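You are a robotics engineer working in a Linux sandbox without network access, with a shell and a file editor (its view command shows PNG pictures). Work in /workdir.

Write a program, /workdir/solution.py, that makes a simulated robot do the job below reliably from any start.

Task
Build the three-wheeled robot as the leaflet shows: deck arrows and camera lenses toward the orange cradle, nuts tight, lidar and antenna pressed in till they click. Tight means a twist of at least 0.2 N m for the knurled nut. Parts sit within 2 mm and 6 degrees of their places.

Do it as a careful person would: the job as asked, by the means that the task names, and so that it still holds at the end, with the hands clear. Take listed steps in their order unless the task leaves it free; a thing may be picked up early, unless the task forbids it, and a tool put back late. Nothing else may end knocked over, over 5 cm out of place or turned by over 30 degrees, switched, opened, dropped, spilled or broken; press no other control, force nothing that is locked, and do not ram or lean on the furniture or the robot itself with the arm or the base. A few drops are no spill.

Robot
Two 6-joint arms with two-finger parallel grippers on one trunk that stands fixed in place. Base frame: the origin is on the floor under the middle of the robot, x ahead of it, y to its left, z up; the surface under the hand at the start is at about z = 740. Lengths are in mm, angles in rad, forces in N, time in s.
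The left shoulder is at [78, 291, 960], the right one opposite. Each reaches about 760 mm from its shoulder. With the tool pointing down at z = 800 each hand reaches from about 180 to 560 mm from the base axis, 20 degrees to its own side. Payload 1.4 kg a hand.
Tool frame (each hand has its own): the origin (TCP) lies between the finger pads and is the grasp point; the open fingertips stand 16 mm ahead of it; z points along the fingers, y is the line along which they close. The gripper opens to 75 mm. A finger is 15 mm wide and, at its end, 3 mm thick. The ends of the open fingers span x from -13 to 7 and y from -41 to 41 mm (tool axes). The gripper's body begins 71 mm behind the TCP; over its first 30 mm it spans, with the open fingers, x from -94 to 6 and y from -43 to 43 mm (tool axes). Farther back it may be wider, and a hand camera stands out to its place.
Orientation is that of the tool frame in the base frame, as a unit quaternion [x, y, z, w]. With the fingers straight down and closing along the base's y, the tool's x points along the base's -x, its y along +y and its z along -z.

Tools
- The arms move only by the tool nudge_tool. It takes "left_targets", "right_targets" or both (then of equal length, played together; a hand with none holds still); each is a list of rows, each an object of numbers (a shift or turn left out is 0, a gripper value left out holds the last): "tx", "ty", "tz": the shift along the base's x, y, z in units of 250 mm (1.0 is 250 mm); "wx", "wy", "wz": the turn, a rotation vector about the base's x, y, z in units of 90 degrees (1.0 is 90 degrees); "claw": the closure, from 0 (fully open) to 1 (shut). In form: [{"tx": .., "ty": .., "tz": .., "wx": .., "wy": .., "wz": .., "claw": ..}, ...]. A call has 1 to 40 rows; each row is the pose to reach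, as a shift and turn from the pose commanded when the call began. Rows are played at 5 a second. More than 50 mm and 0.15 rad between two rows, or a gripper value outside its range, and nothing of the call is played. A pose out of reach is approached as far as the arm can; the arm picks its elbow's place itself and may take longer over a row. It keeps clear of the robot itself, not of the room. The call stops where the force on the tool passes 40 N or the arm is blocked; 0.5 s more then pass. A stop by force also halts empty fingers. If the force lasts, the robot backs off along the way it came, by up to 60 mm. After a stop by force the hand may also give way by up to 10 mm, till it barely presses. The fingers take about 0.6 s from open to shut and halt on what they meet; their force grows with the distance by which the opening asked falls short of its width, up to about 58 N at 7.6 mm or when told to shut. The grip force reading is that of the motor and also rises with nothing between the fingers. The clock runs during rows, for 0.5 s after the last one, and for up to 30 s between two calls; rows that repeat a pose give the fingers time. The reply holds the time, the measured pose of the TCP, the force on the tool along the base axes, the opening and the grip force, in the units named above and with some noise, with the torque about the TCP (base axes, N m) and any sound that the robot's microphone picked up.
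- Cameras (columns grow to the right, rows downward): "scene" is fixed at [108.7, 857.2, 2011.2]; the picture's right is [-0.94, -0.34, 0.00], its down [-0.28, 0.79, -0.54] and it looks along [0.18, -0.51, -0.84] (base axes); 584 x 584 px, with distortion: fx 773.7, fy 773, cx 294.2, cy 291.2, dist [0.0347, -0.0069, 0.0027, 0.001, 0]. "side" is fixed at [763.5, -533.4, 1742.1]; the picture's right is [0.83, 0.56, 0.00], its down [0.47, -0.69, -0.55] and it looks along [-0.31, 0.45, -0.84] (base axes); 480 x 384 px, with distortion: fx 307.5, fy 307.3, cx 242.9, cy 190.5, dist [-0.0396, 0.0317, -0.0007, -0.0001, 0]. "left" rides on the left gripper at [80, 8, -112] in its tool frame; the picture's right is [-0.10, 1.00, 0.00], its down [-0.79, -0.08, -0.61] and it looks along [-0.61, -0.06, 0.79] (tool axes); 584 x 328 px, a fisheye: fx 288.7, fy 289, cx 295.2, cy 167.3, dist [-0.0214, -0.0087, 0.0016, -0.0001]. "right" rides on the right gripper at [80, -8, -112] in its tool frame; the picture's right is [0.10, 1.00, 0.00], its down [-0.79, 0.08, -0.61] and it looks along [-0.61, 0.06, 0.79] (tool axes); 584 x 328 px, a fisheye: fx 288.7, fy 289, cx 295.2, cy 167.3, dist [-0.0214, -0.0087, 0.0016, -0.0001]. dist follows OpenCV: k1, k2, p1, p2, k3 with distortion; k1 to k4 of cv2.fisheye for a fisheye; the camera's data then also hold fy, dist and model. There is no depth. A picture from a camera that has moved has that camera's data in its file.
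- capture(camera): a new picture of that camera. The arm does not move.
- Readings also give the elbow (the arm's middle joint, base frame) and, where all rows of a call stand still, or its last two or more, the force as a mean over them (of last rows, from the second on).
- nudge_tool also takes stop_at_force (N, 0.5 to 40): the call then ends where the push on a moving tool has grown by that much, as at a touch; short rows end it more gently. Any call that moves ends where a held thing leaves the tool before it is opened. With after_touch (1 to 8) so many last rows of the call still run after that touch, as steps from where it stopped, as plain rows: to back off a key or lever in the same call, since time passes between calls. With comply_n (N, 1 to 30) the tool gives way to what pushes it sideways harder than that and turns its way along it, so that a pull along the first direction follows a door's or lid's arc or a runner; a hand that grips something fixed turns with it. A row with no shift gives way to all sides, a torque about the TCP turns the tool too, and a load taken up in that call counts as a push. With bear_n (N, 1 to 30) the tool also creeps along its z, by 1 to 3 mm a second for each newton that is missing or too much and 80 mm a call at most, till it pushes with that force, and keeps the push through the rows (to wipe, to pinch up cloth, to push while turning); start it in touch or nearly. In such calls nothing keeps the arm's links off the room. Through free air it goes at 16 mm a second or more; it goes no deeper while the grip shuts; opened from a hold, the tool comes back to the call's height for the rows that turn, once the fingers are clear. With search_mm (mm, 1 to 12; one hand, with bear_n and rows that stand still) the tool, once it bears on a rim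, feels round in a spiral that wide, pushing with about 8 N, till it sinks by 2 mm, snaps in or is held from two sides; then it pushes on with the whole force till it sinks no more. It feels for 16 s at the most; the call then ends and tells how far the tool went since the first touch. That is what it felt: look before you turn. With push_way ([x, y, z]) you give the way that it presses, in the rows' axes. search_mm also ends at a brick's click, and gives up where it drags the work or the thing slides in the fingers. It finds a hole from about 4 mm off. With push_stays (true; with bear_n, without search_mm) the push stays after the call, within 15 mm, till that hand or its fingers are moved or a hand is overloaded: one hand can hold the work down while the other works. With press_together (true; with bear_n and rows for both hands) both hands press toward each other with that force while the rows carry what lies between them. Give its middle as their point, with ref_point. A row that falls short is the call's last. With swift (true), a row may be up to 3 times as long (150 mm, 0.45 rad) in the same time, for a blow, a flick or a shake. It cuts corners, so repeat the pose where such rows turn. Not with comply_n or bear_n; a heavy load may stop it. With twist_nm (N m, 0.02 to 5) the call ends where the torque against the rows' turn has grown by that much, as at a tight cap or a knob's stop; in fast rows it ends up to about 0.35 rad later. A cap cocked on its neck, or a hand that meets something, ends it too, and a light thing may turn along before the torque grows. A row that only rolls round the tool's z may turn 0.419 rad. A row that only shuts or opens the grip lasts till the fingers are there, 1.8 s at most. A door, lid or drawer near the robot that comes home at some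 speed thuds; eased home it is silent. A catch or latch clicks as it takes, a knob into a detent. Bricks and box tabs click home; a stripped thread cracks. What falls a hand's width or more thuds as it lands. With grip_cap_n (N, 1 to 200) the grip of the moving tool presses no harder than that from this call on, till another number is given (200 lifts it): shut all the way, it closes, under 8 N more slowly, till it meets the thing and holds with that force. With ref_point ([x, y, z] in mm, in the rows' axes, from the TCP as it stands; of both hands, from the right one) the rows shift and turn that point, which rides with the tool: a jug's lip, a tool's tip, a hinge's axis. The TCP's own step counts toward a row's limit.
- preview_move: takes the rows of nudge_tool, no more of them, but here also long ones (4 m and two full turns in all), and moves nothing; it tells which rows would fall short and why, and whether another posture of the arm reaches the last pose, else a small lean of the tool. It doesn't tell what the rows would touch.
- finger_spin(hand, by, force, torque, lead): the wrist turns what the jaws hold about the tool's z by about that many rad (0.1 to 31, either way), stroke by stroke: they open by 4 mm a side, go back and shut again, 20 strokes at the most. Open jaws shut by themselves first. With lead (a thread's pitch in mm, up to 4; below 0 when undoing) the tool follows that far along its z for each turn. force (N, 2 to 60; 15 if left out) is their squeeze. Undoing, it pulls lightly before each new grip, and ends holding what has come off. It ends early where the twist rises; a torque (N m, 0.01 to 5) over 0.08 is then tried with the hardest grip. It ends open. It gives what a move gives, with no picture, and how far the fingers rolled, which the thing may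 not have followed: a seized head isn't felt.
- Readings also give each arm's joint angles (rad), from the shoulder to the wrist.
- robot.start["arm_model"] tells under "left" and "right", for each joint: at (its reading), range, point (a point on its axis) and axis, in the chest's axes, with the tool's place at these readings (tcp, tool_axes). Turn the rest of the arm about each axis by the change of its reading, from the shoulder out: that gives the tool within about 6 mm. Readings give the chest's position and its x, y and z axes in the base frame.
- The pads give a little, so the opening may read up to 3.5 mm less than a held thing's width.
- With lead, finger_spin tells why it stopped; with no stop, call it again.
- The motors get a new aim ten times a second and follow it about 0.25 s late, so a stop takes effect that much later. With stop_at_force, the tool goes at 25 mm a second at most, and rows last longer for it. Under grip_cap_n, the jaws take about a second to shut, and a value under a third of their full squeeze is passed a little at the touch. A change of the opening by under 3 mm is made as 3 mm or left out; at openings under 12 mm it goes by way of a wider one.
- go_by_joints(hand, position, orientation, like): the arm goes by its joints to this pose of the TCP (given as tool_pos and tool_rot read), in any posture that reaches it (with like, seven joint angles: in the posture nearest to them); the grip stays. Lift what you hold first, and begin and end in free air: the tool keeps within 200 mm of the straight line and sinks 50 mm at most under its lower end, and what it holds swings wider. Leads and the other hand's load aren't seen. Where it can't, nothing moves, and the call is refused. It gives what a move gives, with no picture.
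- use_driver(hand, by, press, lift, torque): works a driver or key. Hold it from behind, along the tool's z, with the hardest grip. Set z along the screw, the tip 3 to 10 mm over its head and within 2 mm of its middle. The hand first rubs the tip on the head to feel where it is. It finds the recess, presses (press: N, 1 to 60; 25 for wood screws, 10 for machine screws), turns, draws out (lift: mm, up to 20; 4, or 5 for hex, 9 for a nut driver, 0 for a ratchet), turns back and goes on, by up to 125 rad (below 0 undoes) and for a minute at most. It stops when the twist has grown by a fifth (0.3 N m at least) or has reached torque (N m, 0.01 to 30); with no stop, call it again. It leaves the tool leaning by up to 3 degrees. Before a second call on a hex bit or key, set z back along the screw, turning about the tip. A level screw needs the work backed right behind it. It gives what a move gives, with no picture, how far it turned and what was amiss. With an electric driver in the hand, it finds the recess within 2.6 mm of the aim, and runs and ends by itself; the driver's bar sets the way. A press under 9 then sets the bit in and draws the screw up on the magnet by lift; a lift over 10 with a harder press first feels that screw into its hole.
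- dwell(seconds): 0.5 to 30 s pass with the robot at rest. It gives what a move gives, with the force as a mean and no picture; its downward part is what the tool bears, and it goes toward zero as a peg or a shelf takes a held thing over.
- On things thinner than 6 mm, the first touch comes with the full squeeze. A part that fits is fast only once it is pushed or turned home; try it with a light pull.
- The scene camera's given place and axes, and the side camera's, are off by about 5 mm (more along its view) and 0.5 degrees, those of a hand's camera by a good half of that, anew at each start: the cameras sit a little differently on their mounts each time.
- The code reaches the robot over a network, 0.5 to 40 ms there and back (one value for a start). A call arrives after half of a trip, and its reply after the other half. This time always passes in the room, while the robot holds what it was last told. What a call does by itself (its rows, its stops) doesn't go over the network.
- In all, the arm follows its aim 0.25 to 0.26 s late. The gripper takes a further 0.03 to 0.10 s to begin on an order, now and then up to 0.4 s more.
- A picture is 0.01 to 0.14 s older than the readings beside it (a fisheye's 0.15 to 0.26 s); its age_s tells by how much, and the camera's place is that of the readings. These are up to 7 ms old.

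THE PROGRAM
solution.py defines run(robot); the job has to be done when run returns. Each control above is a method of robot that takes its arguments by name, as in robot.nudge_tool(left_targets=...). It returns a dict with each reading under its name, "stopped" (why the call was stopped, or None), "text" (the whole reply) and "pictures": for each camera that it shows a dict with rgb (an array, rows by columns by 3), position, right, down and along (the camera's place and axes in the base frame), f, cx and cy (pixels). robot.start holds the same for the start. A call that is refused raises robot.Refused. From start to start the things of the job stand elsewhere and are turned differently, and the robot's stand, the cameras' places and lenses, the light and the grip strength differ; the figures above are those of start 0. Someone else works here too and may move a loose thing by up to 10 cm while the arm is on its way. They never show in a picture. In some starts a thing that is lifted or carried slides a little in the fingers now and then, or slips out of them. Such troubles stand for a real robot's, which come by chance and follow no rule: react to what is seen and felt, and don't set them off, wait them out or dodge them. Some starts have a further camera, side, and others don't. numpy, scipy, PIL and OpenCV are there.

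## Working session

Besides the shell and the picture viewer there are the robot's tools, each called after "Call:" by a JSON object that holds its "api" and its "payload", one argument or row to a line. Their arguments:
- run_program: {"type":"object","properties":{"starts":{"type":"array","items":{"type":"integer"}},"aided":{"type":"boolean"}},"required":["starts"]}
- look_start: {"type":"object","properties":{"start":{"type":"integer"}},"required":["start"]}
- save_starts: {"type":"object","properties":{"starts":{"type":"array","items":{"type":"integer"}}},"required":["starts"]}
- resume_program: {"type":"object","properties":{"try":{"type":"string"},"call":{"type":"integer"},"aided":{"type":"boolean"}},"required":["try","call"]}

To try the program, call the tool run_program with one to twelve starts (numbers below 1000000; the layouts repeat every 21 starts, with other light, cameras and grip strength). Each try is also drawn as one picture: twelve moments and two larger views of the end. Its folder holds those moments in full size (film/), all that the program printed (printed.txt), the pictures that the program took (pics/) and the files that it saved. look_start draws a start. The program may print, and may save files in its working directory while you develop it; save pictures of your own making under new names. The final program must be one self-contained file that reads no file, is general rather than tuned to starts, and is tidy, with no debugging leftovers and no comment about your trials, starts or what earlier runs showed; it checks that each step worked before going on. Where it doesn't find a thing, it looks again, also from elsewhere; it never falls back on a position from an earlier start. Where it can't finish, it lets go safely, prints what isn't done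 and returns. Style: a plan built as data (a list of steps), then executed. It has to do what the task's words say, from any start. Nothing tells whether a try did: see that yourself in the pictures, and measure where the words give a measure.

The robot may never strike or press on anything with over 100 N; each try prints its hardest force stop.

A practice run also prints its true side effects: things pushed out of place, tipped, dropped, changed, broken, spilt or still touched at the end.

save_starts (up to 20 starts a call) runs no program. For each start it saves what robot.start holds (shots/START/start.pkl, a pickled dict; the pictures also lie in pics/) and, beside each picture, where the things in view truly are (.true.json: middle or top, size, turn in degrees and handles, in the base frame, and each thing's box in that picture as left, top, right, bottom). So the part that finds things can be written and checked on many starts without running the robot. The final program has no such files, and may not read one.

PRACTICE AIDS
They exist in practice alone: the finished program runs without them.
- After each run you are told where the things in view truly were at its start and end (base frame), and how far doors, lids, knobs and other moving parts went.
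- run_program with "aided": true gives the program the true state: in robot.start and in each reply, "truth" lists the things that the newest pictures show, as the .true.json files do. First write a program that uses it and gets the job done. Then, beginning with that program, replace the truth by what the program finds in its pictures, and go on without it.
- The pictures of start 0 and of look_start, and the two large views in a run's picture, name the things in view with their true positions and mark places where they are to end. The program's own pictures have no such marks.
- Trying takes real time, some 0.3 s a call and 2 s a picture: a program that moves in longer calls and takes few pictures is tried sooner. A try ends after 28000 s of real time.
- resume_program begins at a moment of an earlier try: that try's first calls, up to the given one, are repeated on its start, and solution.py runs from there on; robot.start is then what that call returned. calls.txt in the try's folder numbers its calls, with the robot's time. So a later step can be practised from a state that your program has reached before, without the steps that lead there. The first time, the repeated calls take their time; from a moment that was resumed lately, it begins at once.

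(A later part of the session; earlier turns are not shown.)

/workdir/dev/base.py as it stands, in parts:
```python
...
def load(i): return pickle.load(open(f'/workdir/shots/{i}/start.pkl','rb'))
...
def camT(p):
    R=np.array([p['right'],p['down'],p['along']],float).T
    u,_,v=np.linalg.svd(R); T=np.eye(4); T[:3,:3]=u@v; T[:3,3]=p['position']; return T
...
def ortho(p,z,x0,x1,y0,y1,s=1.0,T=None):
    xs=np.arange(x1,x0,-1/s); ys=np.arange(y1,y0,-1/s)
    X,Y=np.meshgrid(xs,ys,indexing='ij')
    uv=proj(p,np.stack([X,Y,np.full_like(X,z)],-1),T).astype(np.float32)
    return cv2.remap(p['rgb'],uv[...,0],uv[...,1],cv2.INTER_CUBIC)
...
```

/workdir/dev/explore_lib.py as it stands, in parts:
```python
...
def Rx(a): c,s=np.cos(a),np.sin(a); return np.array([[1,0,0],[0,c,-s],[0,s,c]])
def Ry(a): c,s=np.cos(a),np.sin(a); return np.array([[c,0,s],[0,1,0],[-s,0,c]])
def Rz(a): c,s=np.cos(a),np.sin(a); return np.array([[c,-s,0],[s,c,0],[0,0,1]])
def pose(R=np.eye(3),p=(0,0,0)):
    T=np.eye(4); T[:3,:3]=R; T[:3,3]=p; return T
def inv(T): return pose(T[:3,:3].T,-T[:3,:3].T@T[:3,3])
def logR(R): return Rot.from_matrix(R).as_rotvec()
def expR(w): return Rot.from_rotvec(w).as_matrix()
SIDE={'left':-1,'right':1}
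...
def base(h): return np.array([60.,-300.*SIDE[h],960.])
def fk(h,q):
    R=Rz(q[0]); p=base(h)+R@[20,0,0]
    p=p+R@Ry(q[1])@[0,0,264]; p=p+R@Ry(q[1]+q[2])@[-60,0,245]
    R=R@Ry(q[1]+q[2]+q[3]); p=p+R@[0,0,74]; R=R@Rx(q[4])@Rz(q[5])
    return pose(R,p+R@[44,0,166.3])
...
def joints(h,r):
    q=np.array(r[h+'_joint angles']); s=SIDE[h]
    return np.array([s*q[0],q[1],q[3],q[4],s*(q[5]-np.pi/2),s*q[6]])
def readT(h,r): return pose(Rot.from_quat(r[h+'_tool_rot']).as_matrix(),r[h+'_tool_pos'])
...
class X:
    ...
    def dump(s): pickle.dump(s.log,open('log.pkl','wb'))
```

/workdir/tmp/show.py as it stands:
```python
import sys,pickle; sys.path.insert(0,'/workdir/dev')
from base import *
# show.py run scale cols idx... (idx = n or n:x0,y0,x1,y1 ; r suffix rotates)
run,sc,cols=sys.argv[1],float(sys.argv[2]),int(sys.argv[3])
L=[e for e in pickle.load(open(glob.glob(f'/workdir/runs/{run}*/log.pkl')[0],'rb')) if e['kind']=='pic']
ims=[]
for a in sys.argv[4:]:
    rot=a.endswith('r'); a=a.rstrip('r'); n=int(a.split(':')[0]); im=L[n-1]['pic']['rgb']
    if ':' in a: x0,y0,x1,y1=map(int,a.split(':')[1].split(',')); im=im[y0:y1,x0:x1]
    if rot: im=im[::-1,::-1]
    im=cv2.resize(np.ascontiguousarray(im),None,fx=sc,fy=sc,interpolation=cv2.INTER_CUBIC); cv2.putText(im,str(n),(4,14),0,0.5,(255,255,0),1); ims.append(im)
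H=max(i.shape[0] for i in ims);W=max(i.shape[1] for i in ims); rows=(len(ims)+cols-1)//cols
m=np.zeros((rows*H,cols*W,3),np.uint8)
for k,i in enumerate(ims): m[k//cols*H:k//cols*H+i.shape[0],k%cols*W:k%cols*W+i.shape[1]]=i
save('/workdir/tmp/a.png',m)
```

View /workdir/tmp/b.png

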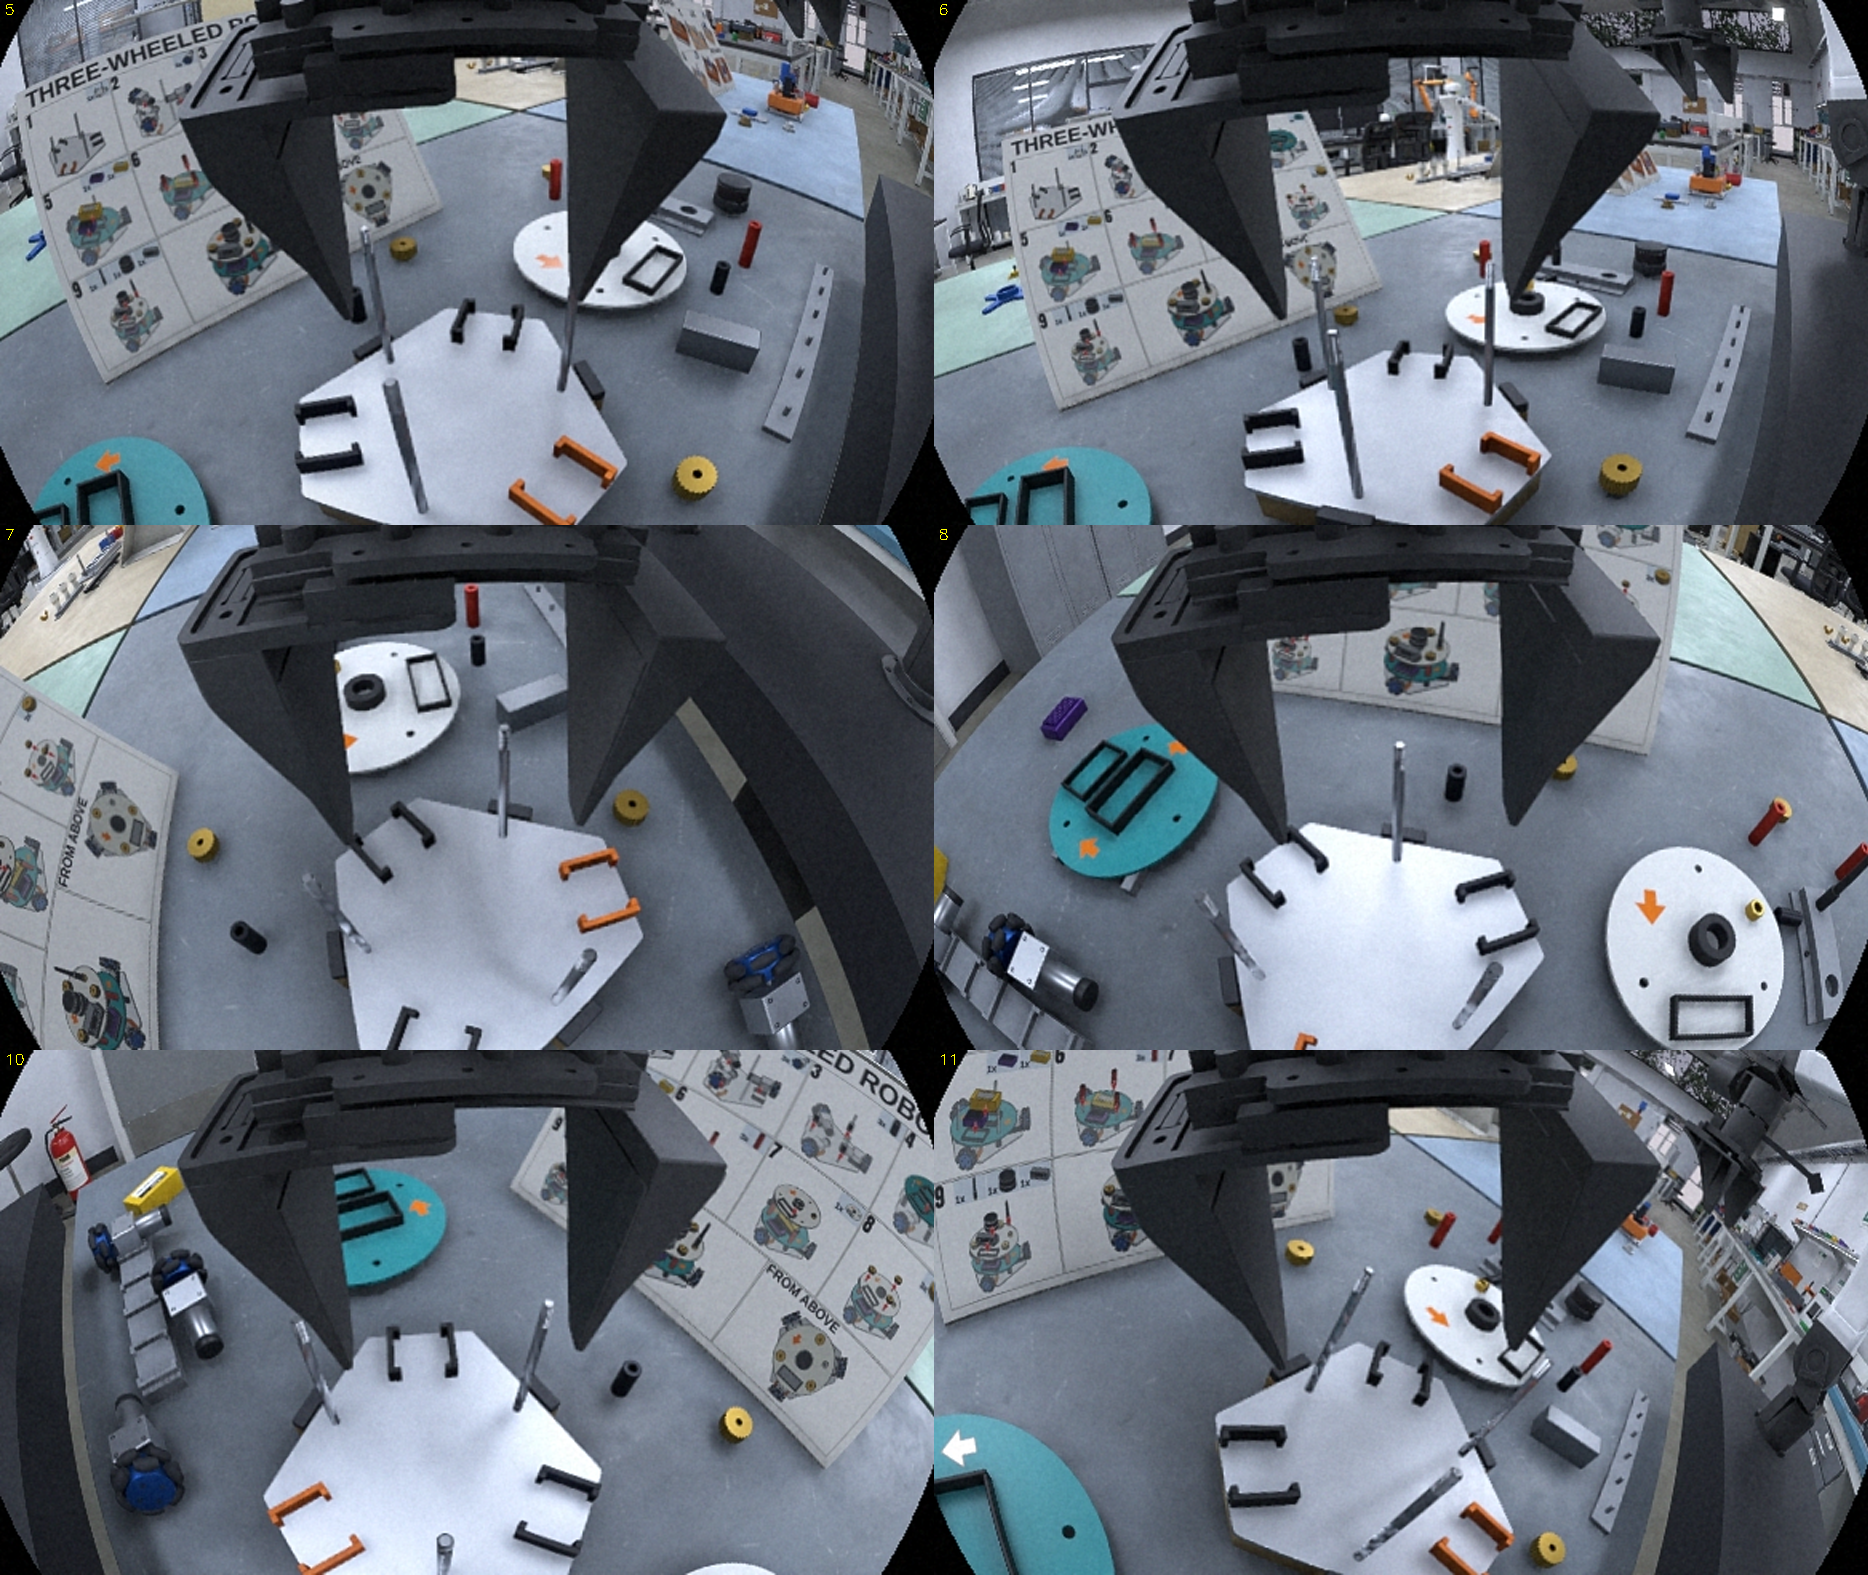

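View /workdir/tmp/a.png

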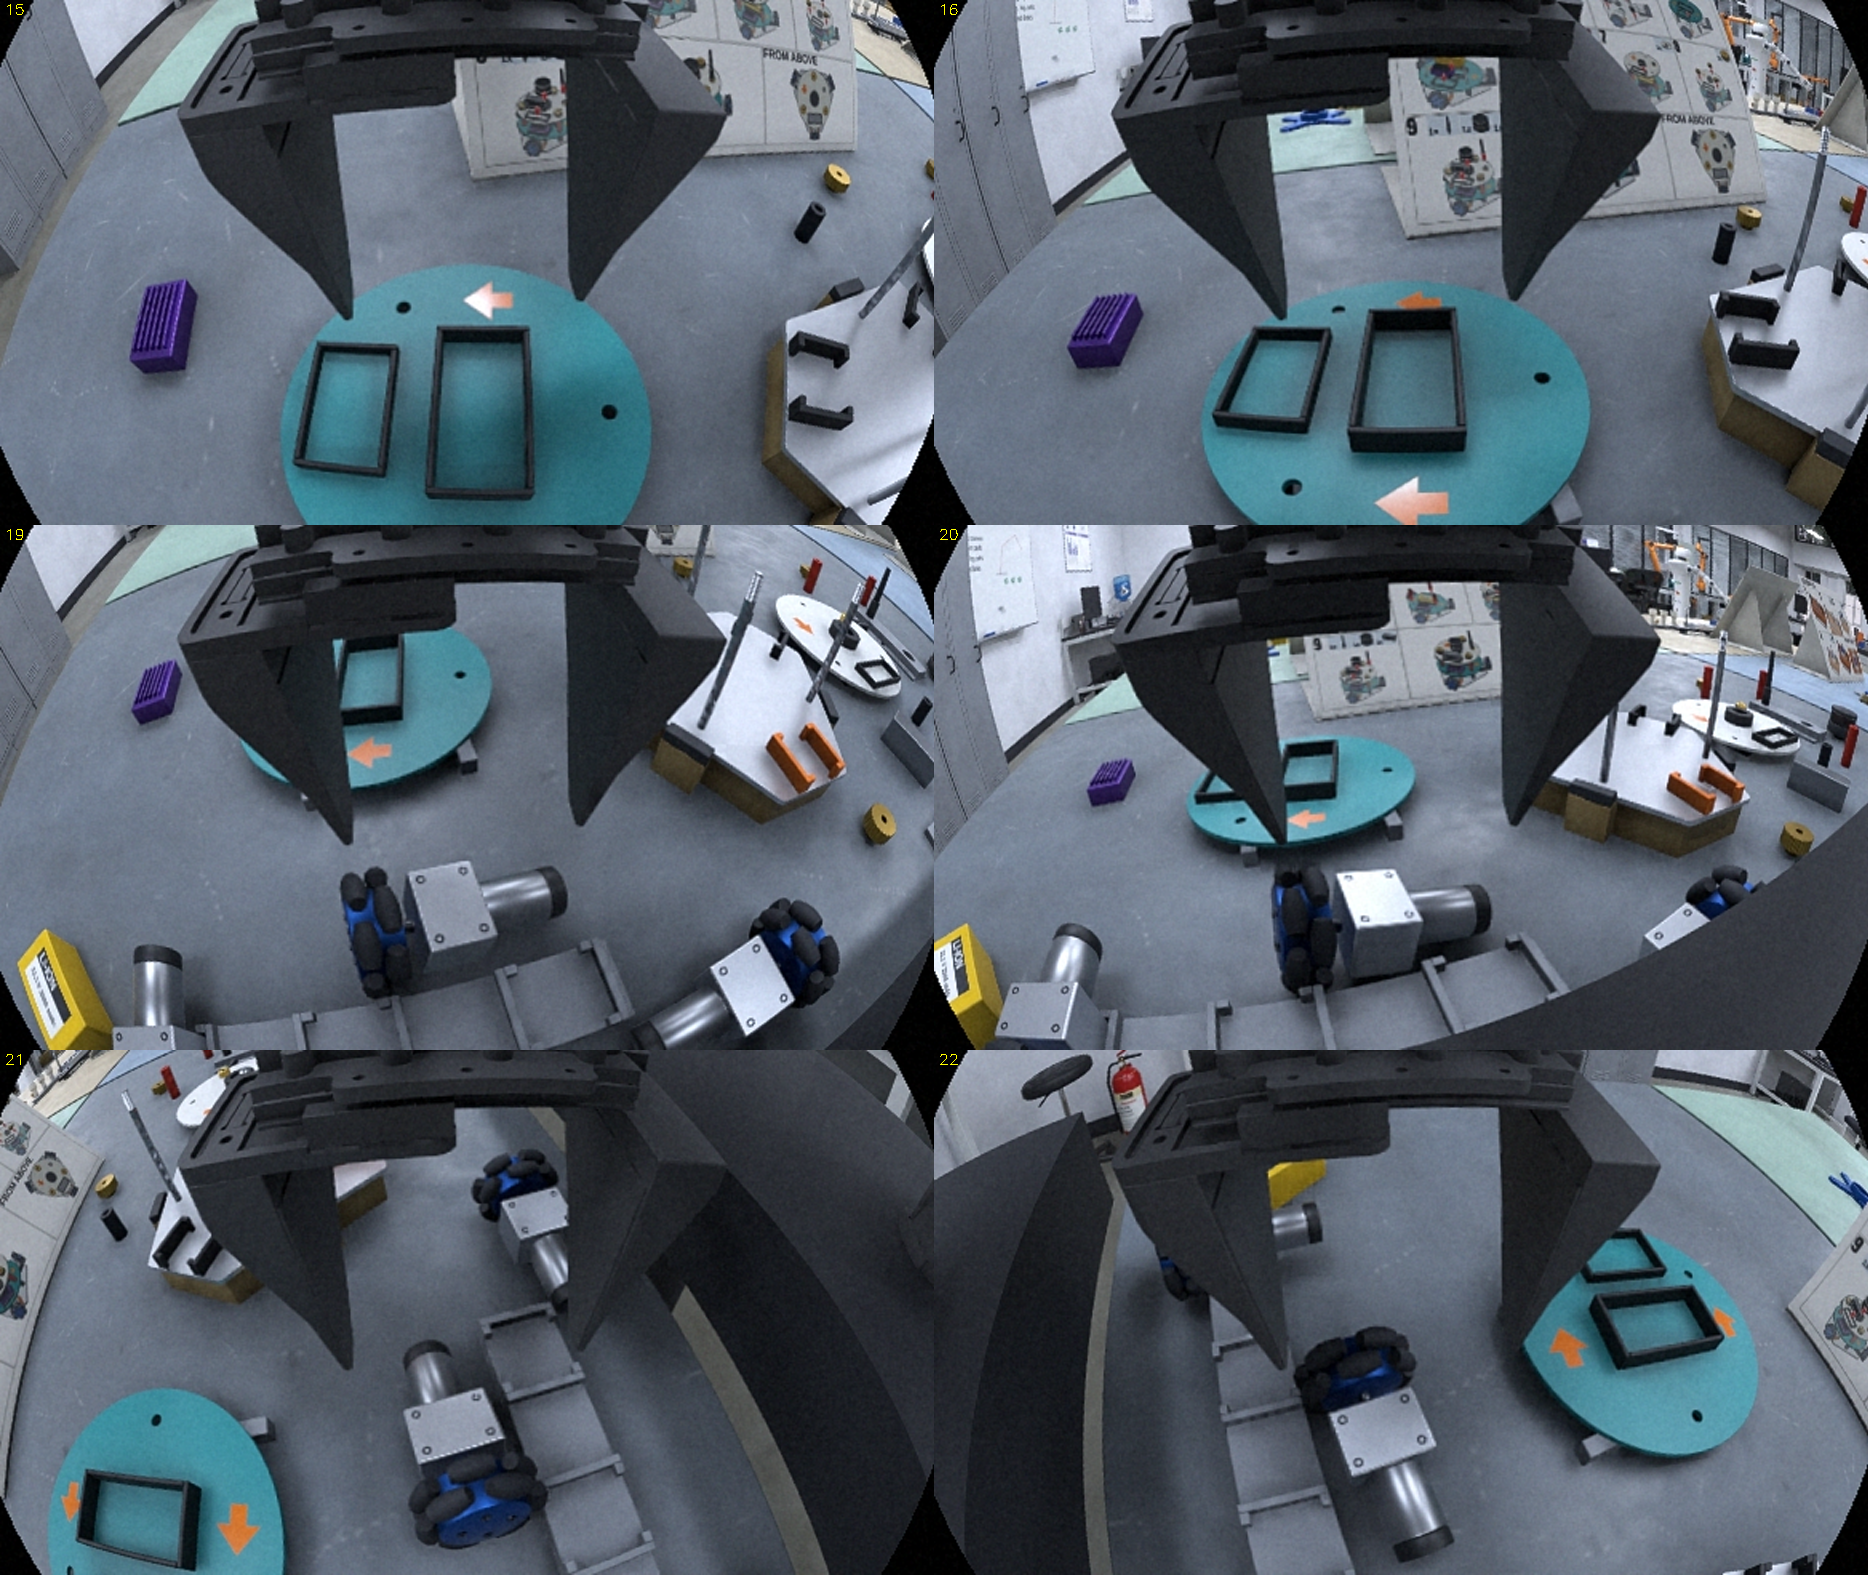

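```bash
cd /workdir; python3 tmp/show.py 005 1.6 2 30r 31r 34r 36r 43r 44r 45r 47r
```

```text
(no output)
```

View /workdir/tmp/a.png

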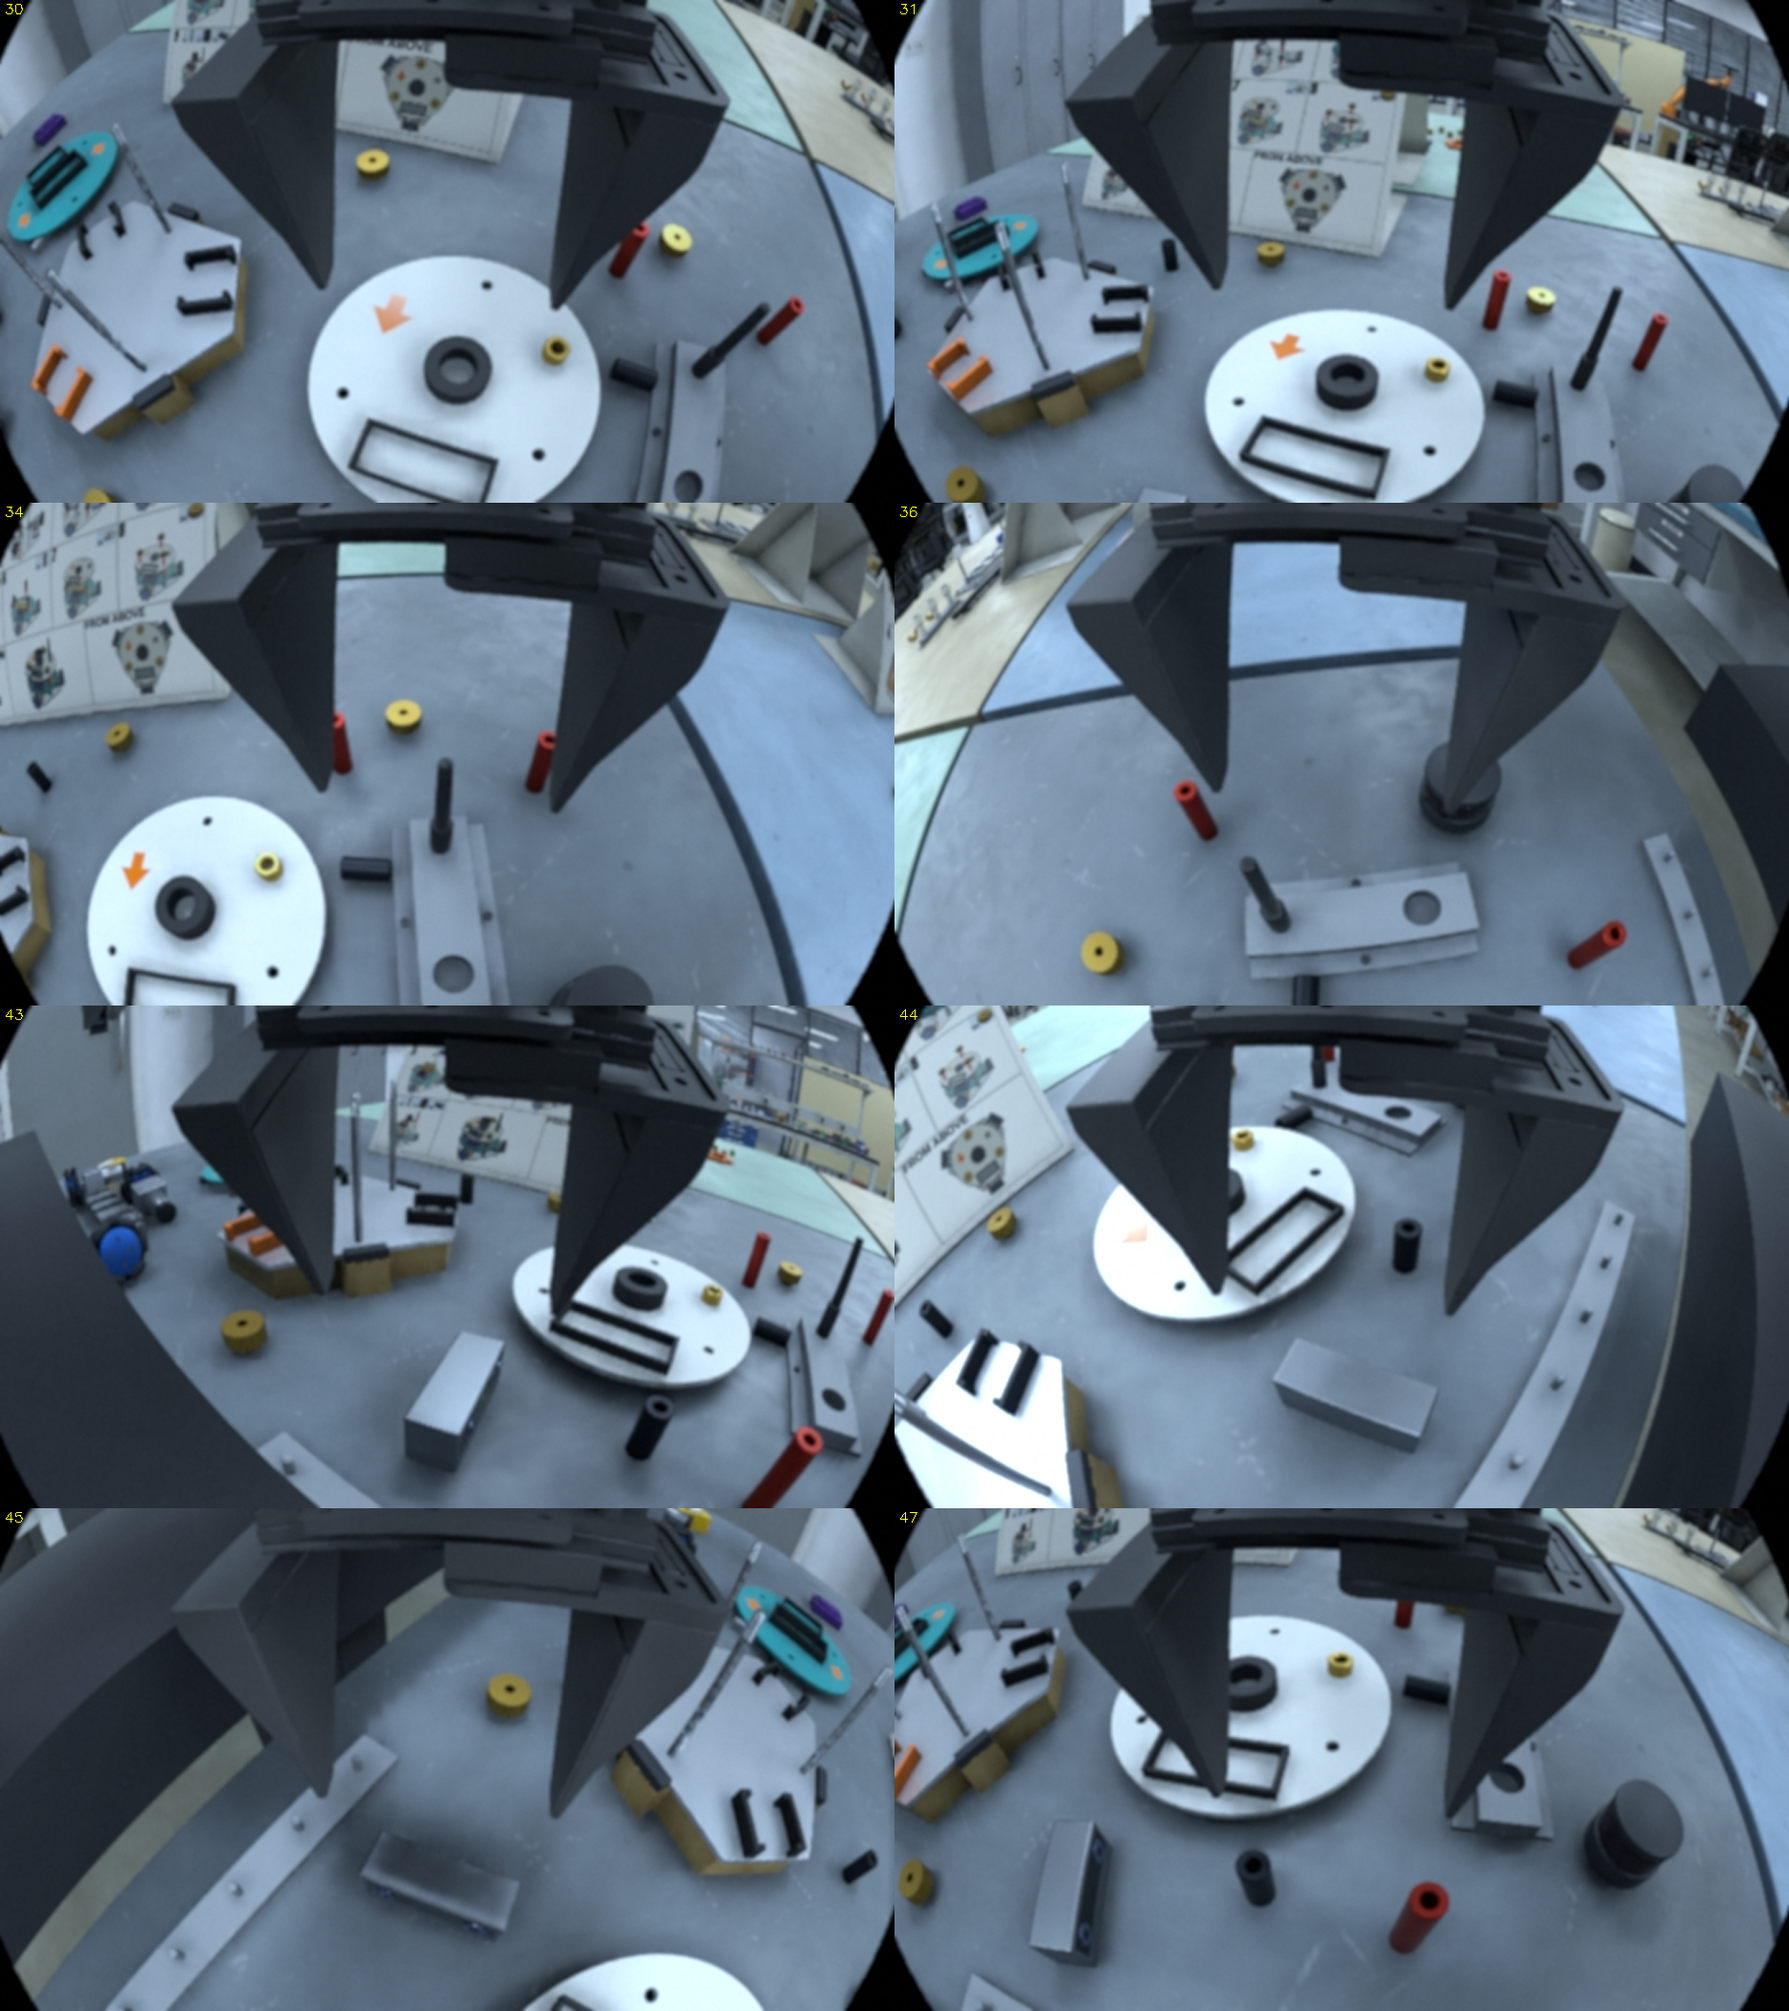

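```bash
cd /workdir
cat > tmp/o2.py <<'E'
import sys; sys.path.insert(0,'dev')
from base import *
L=[e for e in pickle.load(open('runs/005_start12/log.pkl','rb')) if e['kind']=='pic']
ims=[]
for n in (15,17,18,19,34,36):
    p=L[n-1]['pic']; 
    im=ortho(p,740,200,700,(50 if n<30 else -600),(650 if n<30 else 0),1.0).astype(np.float32).mean(2)
    hp=cv2.GaussianBlur(im,(0,0),1.2)/ (cv2.GaussianBlur(im,(0,0),8)+5)
    ims.append(np.clip((hp-.95)*1500+128,0,255).astype(np.uint8))
cv2.imwrite('tmp/a.png',np.vstack([np.hstack(ims[:3]),np.hstack(ims[3:])]))
E
python3 tmp/o2.py
```

```text
(no output)
```

View /workdir/tmp/a.png

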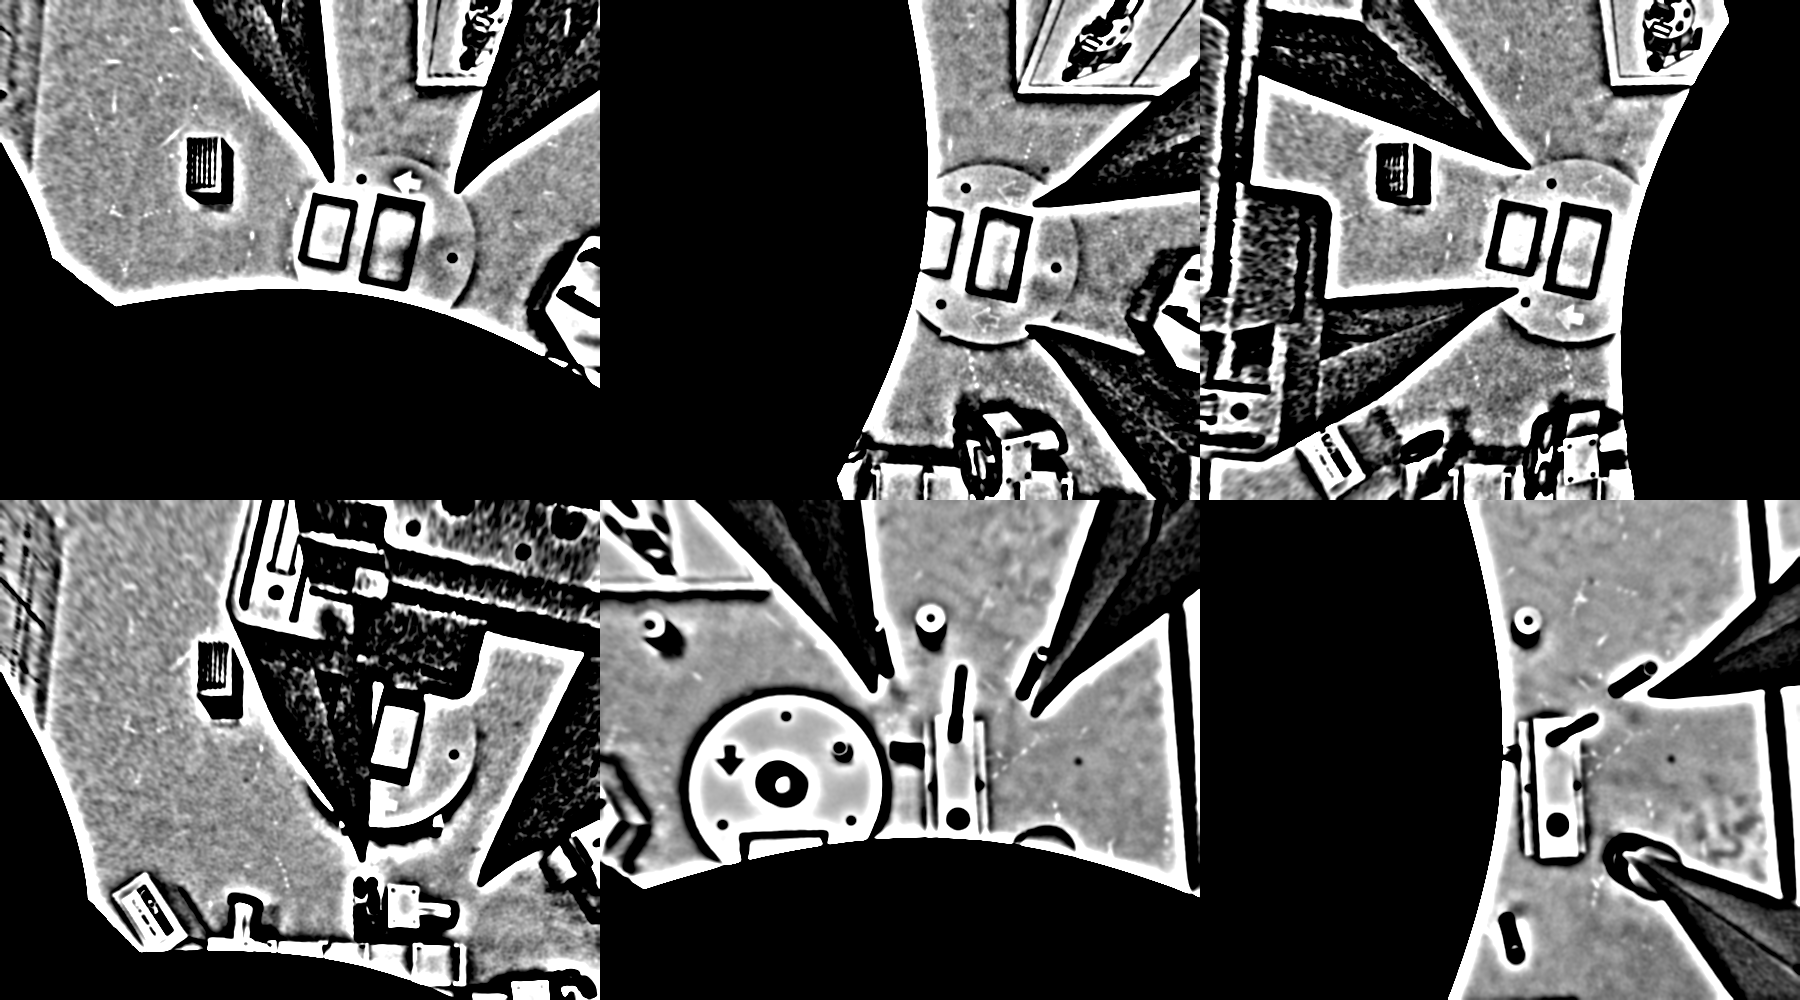

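```bash
cd /workdir; cat >> dev/base.py <<'E'
def rays(p,uv):
    uv=np.asarray(uv,float); x=(uv[...,0]-p['cx'])/p['f']; y=(uv[...,1]-p['cy'])/p['fy']; k=p['dist']
    if p['model']=='fisheye':
        d=np.hypot(x,y)+1e-12; th=d.copy()
        for _ in range(8): t2=th*th; th=d/(1+t2*(k[0]+t2*(k[1]+t2*(k[2]+t2*k[3]))))
        return np.stack([x/d*np.sin(th),y/d*np.sin(th),np.cos(th)],-1)
    a,b=x.copy(),y.copy()
    for _ in range(8):
        r2=a*a+b*b; g=1+r2*(k[0]+r2*(k[1]+r2*k[4]))
        a,b=(x-2*k[2]*a*b-k[3]*(r2+2*a*a))/g,(y-k[2]*(r2+2*b*b)-2*k[3]*a*b)/g
    v=np.stack([a,b,np.ones_like(a)],-1); return v/np.linalg.norm(v,axis=-1,keepdims=True)
def runlog(run): return pickle.load(open(glob.glob(f'/workdir/runs/{run}*/log.pkl')[0],'rb'))
def pics(run): return [e for e in runlog(run) if e['kind']=='pic']
E
cat > tmp/ba.py <<'E'
import sys; sys.path.insert(0,'dev')
from base import *
from explore_lib import *
from scipy.optimize import least_squares
from scipy.sparse import lil_matrix
L=pics('005'); idx=[i for i,e in enumerate(L) if e['cam'] in SIDE]
mask={}
for h in SIDE:
    st=np.array([cv2.GaussianBlur(e['pic']['rgb'],(0,0),1).mean(2) for e in L if e['cam']==h])
    m=(np.percentile(st,40,axis=0)<75)&(st.std(0)<28); mask[h]=cv2.dilate(cv2.morphologyEx(m.astype(np.uint8),cv2.MORPH_CLOSE,np.ones((9,9))),np.ones((11,11)))==0
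sift=cv2.SIFT_create(2500,contrastThreshold=.015)
F={}
for i in idx:
    p=L[i]['pic']; g=cv2.resize(cv2.cvtColor(p['rgb'],cv2.COLOR_RGB2GRAY),None,fx=1.5,fy=1.5,interpolation=cv2.INTER_CUBIC)
    k,d=sift.detectAndCompute(g,cv2.resize(mask[L[i]['cam']].astype(np.uint8),g.shape[::-1]))
    uv=(np.array([a.pt for a in k])+.5-.25)/1.5-.5; d=np.sqrt(d/d.sum(1,keepdims=True)); F[i]=(uv,d,rays(p,uv))
T={i:camT(L[i]['pic']) for i in idx}
pairs=[]
for i in idx:
    for j in idx:
        if j<=i: continue
        S=F[i][1]@F[j][1].T; a=S.argmax(1); b=S.argmax(0); D=np.sqrt(np.maximum(2-2*np.sort(S,1)[:,-2:],0))
        ok=np.nonzero((b[a]==np.arange(len(a)))&(D[:,1]<.75*D[:,0]))[0]
        if len(ok)>12: pairs.append((i,j,ok,a[ok]))
print(len(pairs))
def epi(T):
    out=[]
    for i,j,a,b in pairs:
        u=F[i][2][a]@T[i][:3,:3].T; v=F[j][2][b]@T[j][:3,:3].T; t=T[j][:3,3]-T[i][:3,3]; t=t/np.linalg.norm(t)
        e=np.cross(u,v)@t; out.append(e/np.sqrt((np.cross(u,t)**2).sum(1)+(np.cross(v,t)**2).sum(1)+1e-4)*289)
    return out
def Tk(x,i):
    e=L[i]; h=e['cam']; q=joints(h,e['r']); A=fk(h,q); o=x[:6] if h=='left' else x[6:12]
    return fk(h,q+o)@inv(A)@camT(e['pic'])
x=np.zeros(12)
for sc in (10,4,2):
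    r=least_squares(lambda x:np.r_[np.concatenate(epi({i:Tk(x,i) for i in idx})),x/.05],x,loss='cauchy',f_scale=sc); x=r.x
    print(np.degrees(x),np.median(abs(r.fun)))
T0={i:Tk(x,i) for i in idx}
def Tf(y): return {i:pose(expR(y[6*k:6*k+3])@T0[i][:3,:3],T0[i][:3,3]+100*y[6*k+3:6*k+6]) for k,i in enumerate(idx)}
n=sum(len(p[2]) for p in pairs); J=lil_matrix((n+6*len(idx),6*len(idx))); o=0
for i,j,a,b in pairs:
    for c in (i,j): k=idx.index(c); J[o:o+len(a),6*k:6*k+6]=1
    o+=len(a)
for k in range(6*len(idx)): J[n+k,k]=1
y=np.zeros(6*len(idx))
for sc in (3,1,.5):
    r=least_squares(lambda y:np.r_[np.concatenate(epi(Tf(y))),y/.04],y,loss='cauchy',f_scale=sc,jac_sparsity=J,max_nfev=25); y=r.x; print(np.median(abs(r.fun[:n])))
TT=Tf(y); pickle.dump((TT,mask),open('tmp/ba005.pkl','wb'))
E_=epi(TT)
for i in idx:
    e=L[i]; C=camT(e['pic']); A=readT(e['cam'],e['r']); B=TT[i]@inv(C)@A
    cnt=sum((abs(r)<1).sum() for r,p in zip(E_,pairs) if i in p[:2])
    print(i+1,e['cam'],cnt,'tcp err',B[:3,3]-A[:3,3],'rot(tool)',np.degrees(logR(A[:3,:3].T@B[:3,:3])),'res',np.degrees(y[6*idx.index(i):][:3]))
E
time python3 tmp/ba.py
```

```text
Still running in the background as job /tmp/bash_jobs.1000/52e831c9f14e (pid 1701).
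```

```bash
cat /tmp/bash_jobs.1000/52e831c9f14e/stdout /tmp/bash_jobs.1000/52e831c9f14e/stderr; top -bn1 | head -12
```

```text
top - 18:41:42 up  1:01,  0 users,  load average: 1.06, 0.91, 0.51
Tasks: 82 total, 2 running, 80 sleep, 0 d-sleep, 0 stopped, 0 zombie
%Cpu(s): 48.9 us,  2.1 sy,  0.0 ni, 38.3 id,  0.0 wa,  0.0 hi,  4.3 si,  6.4 st 
MiB Mem :   3984.7 total,   3540.0 free,    512.5 used,    110.9 buff/cache     
MiB Swap:      0.0 total,      0.0 free,      0.0 used.   3472.3 avail Mem 

  PID USER      PR  NI    VIRT    RES    SHR S  %CPU  %MEM     TIME+ COMMAND
 1705 agent     20   0  782732 327688  60488 R  98.4   8.0  10:06.60 python3.13
    1 root      10 -10   64664  12764  10052 S   0.0   0.3   0:10.40 process_a+
    2 root      20   0       0      0      0 S   0.0   0.0   0:00.00 kthreadd
    3 root      20   0       0      0      0 S   0.0   0.0   0:00.00 pool_work+
    4 root       0 -20       0      0      0 I   0.0   0.0   0:00.00 kworker/R+
```

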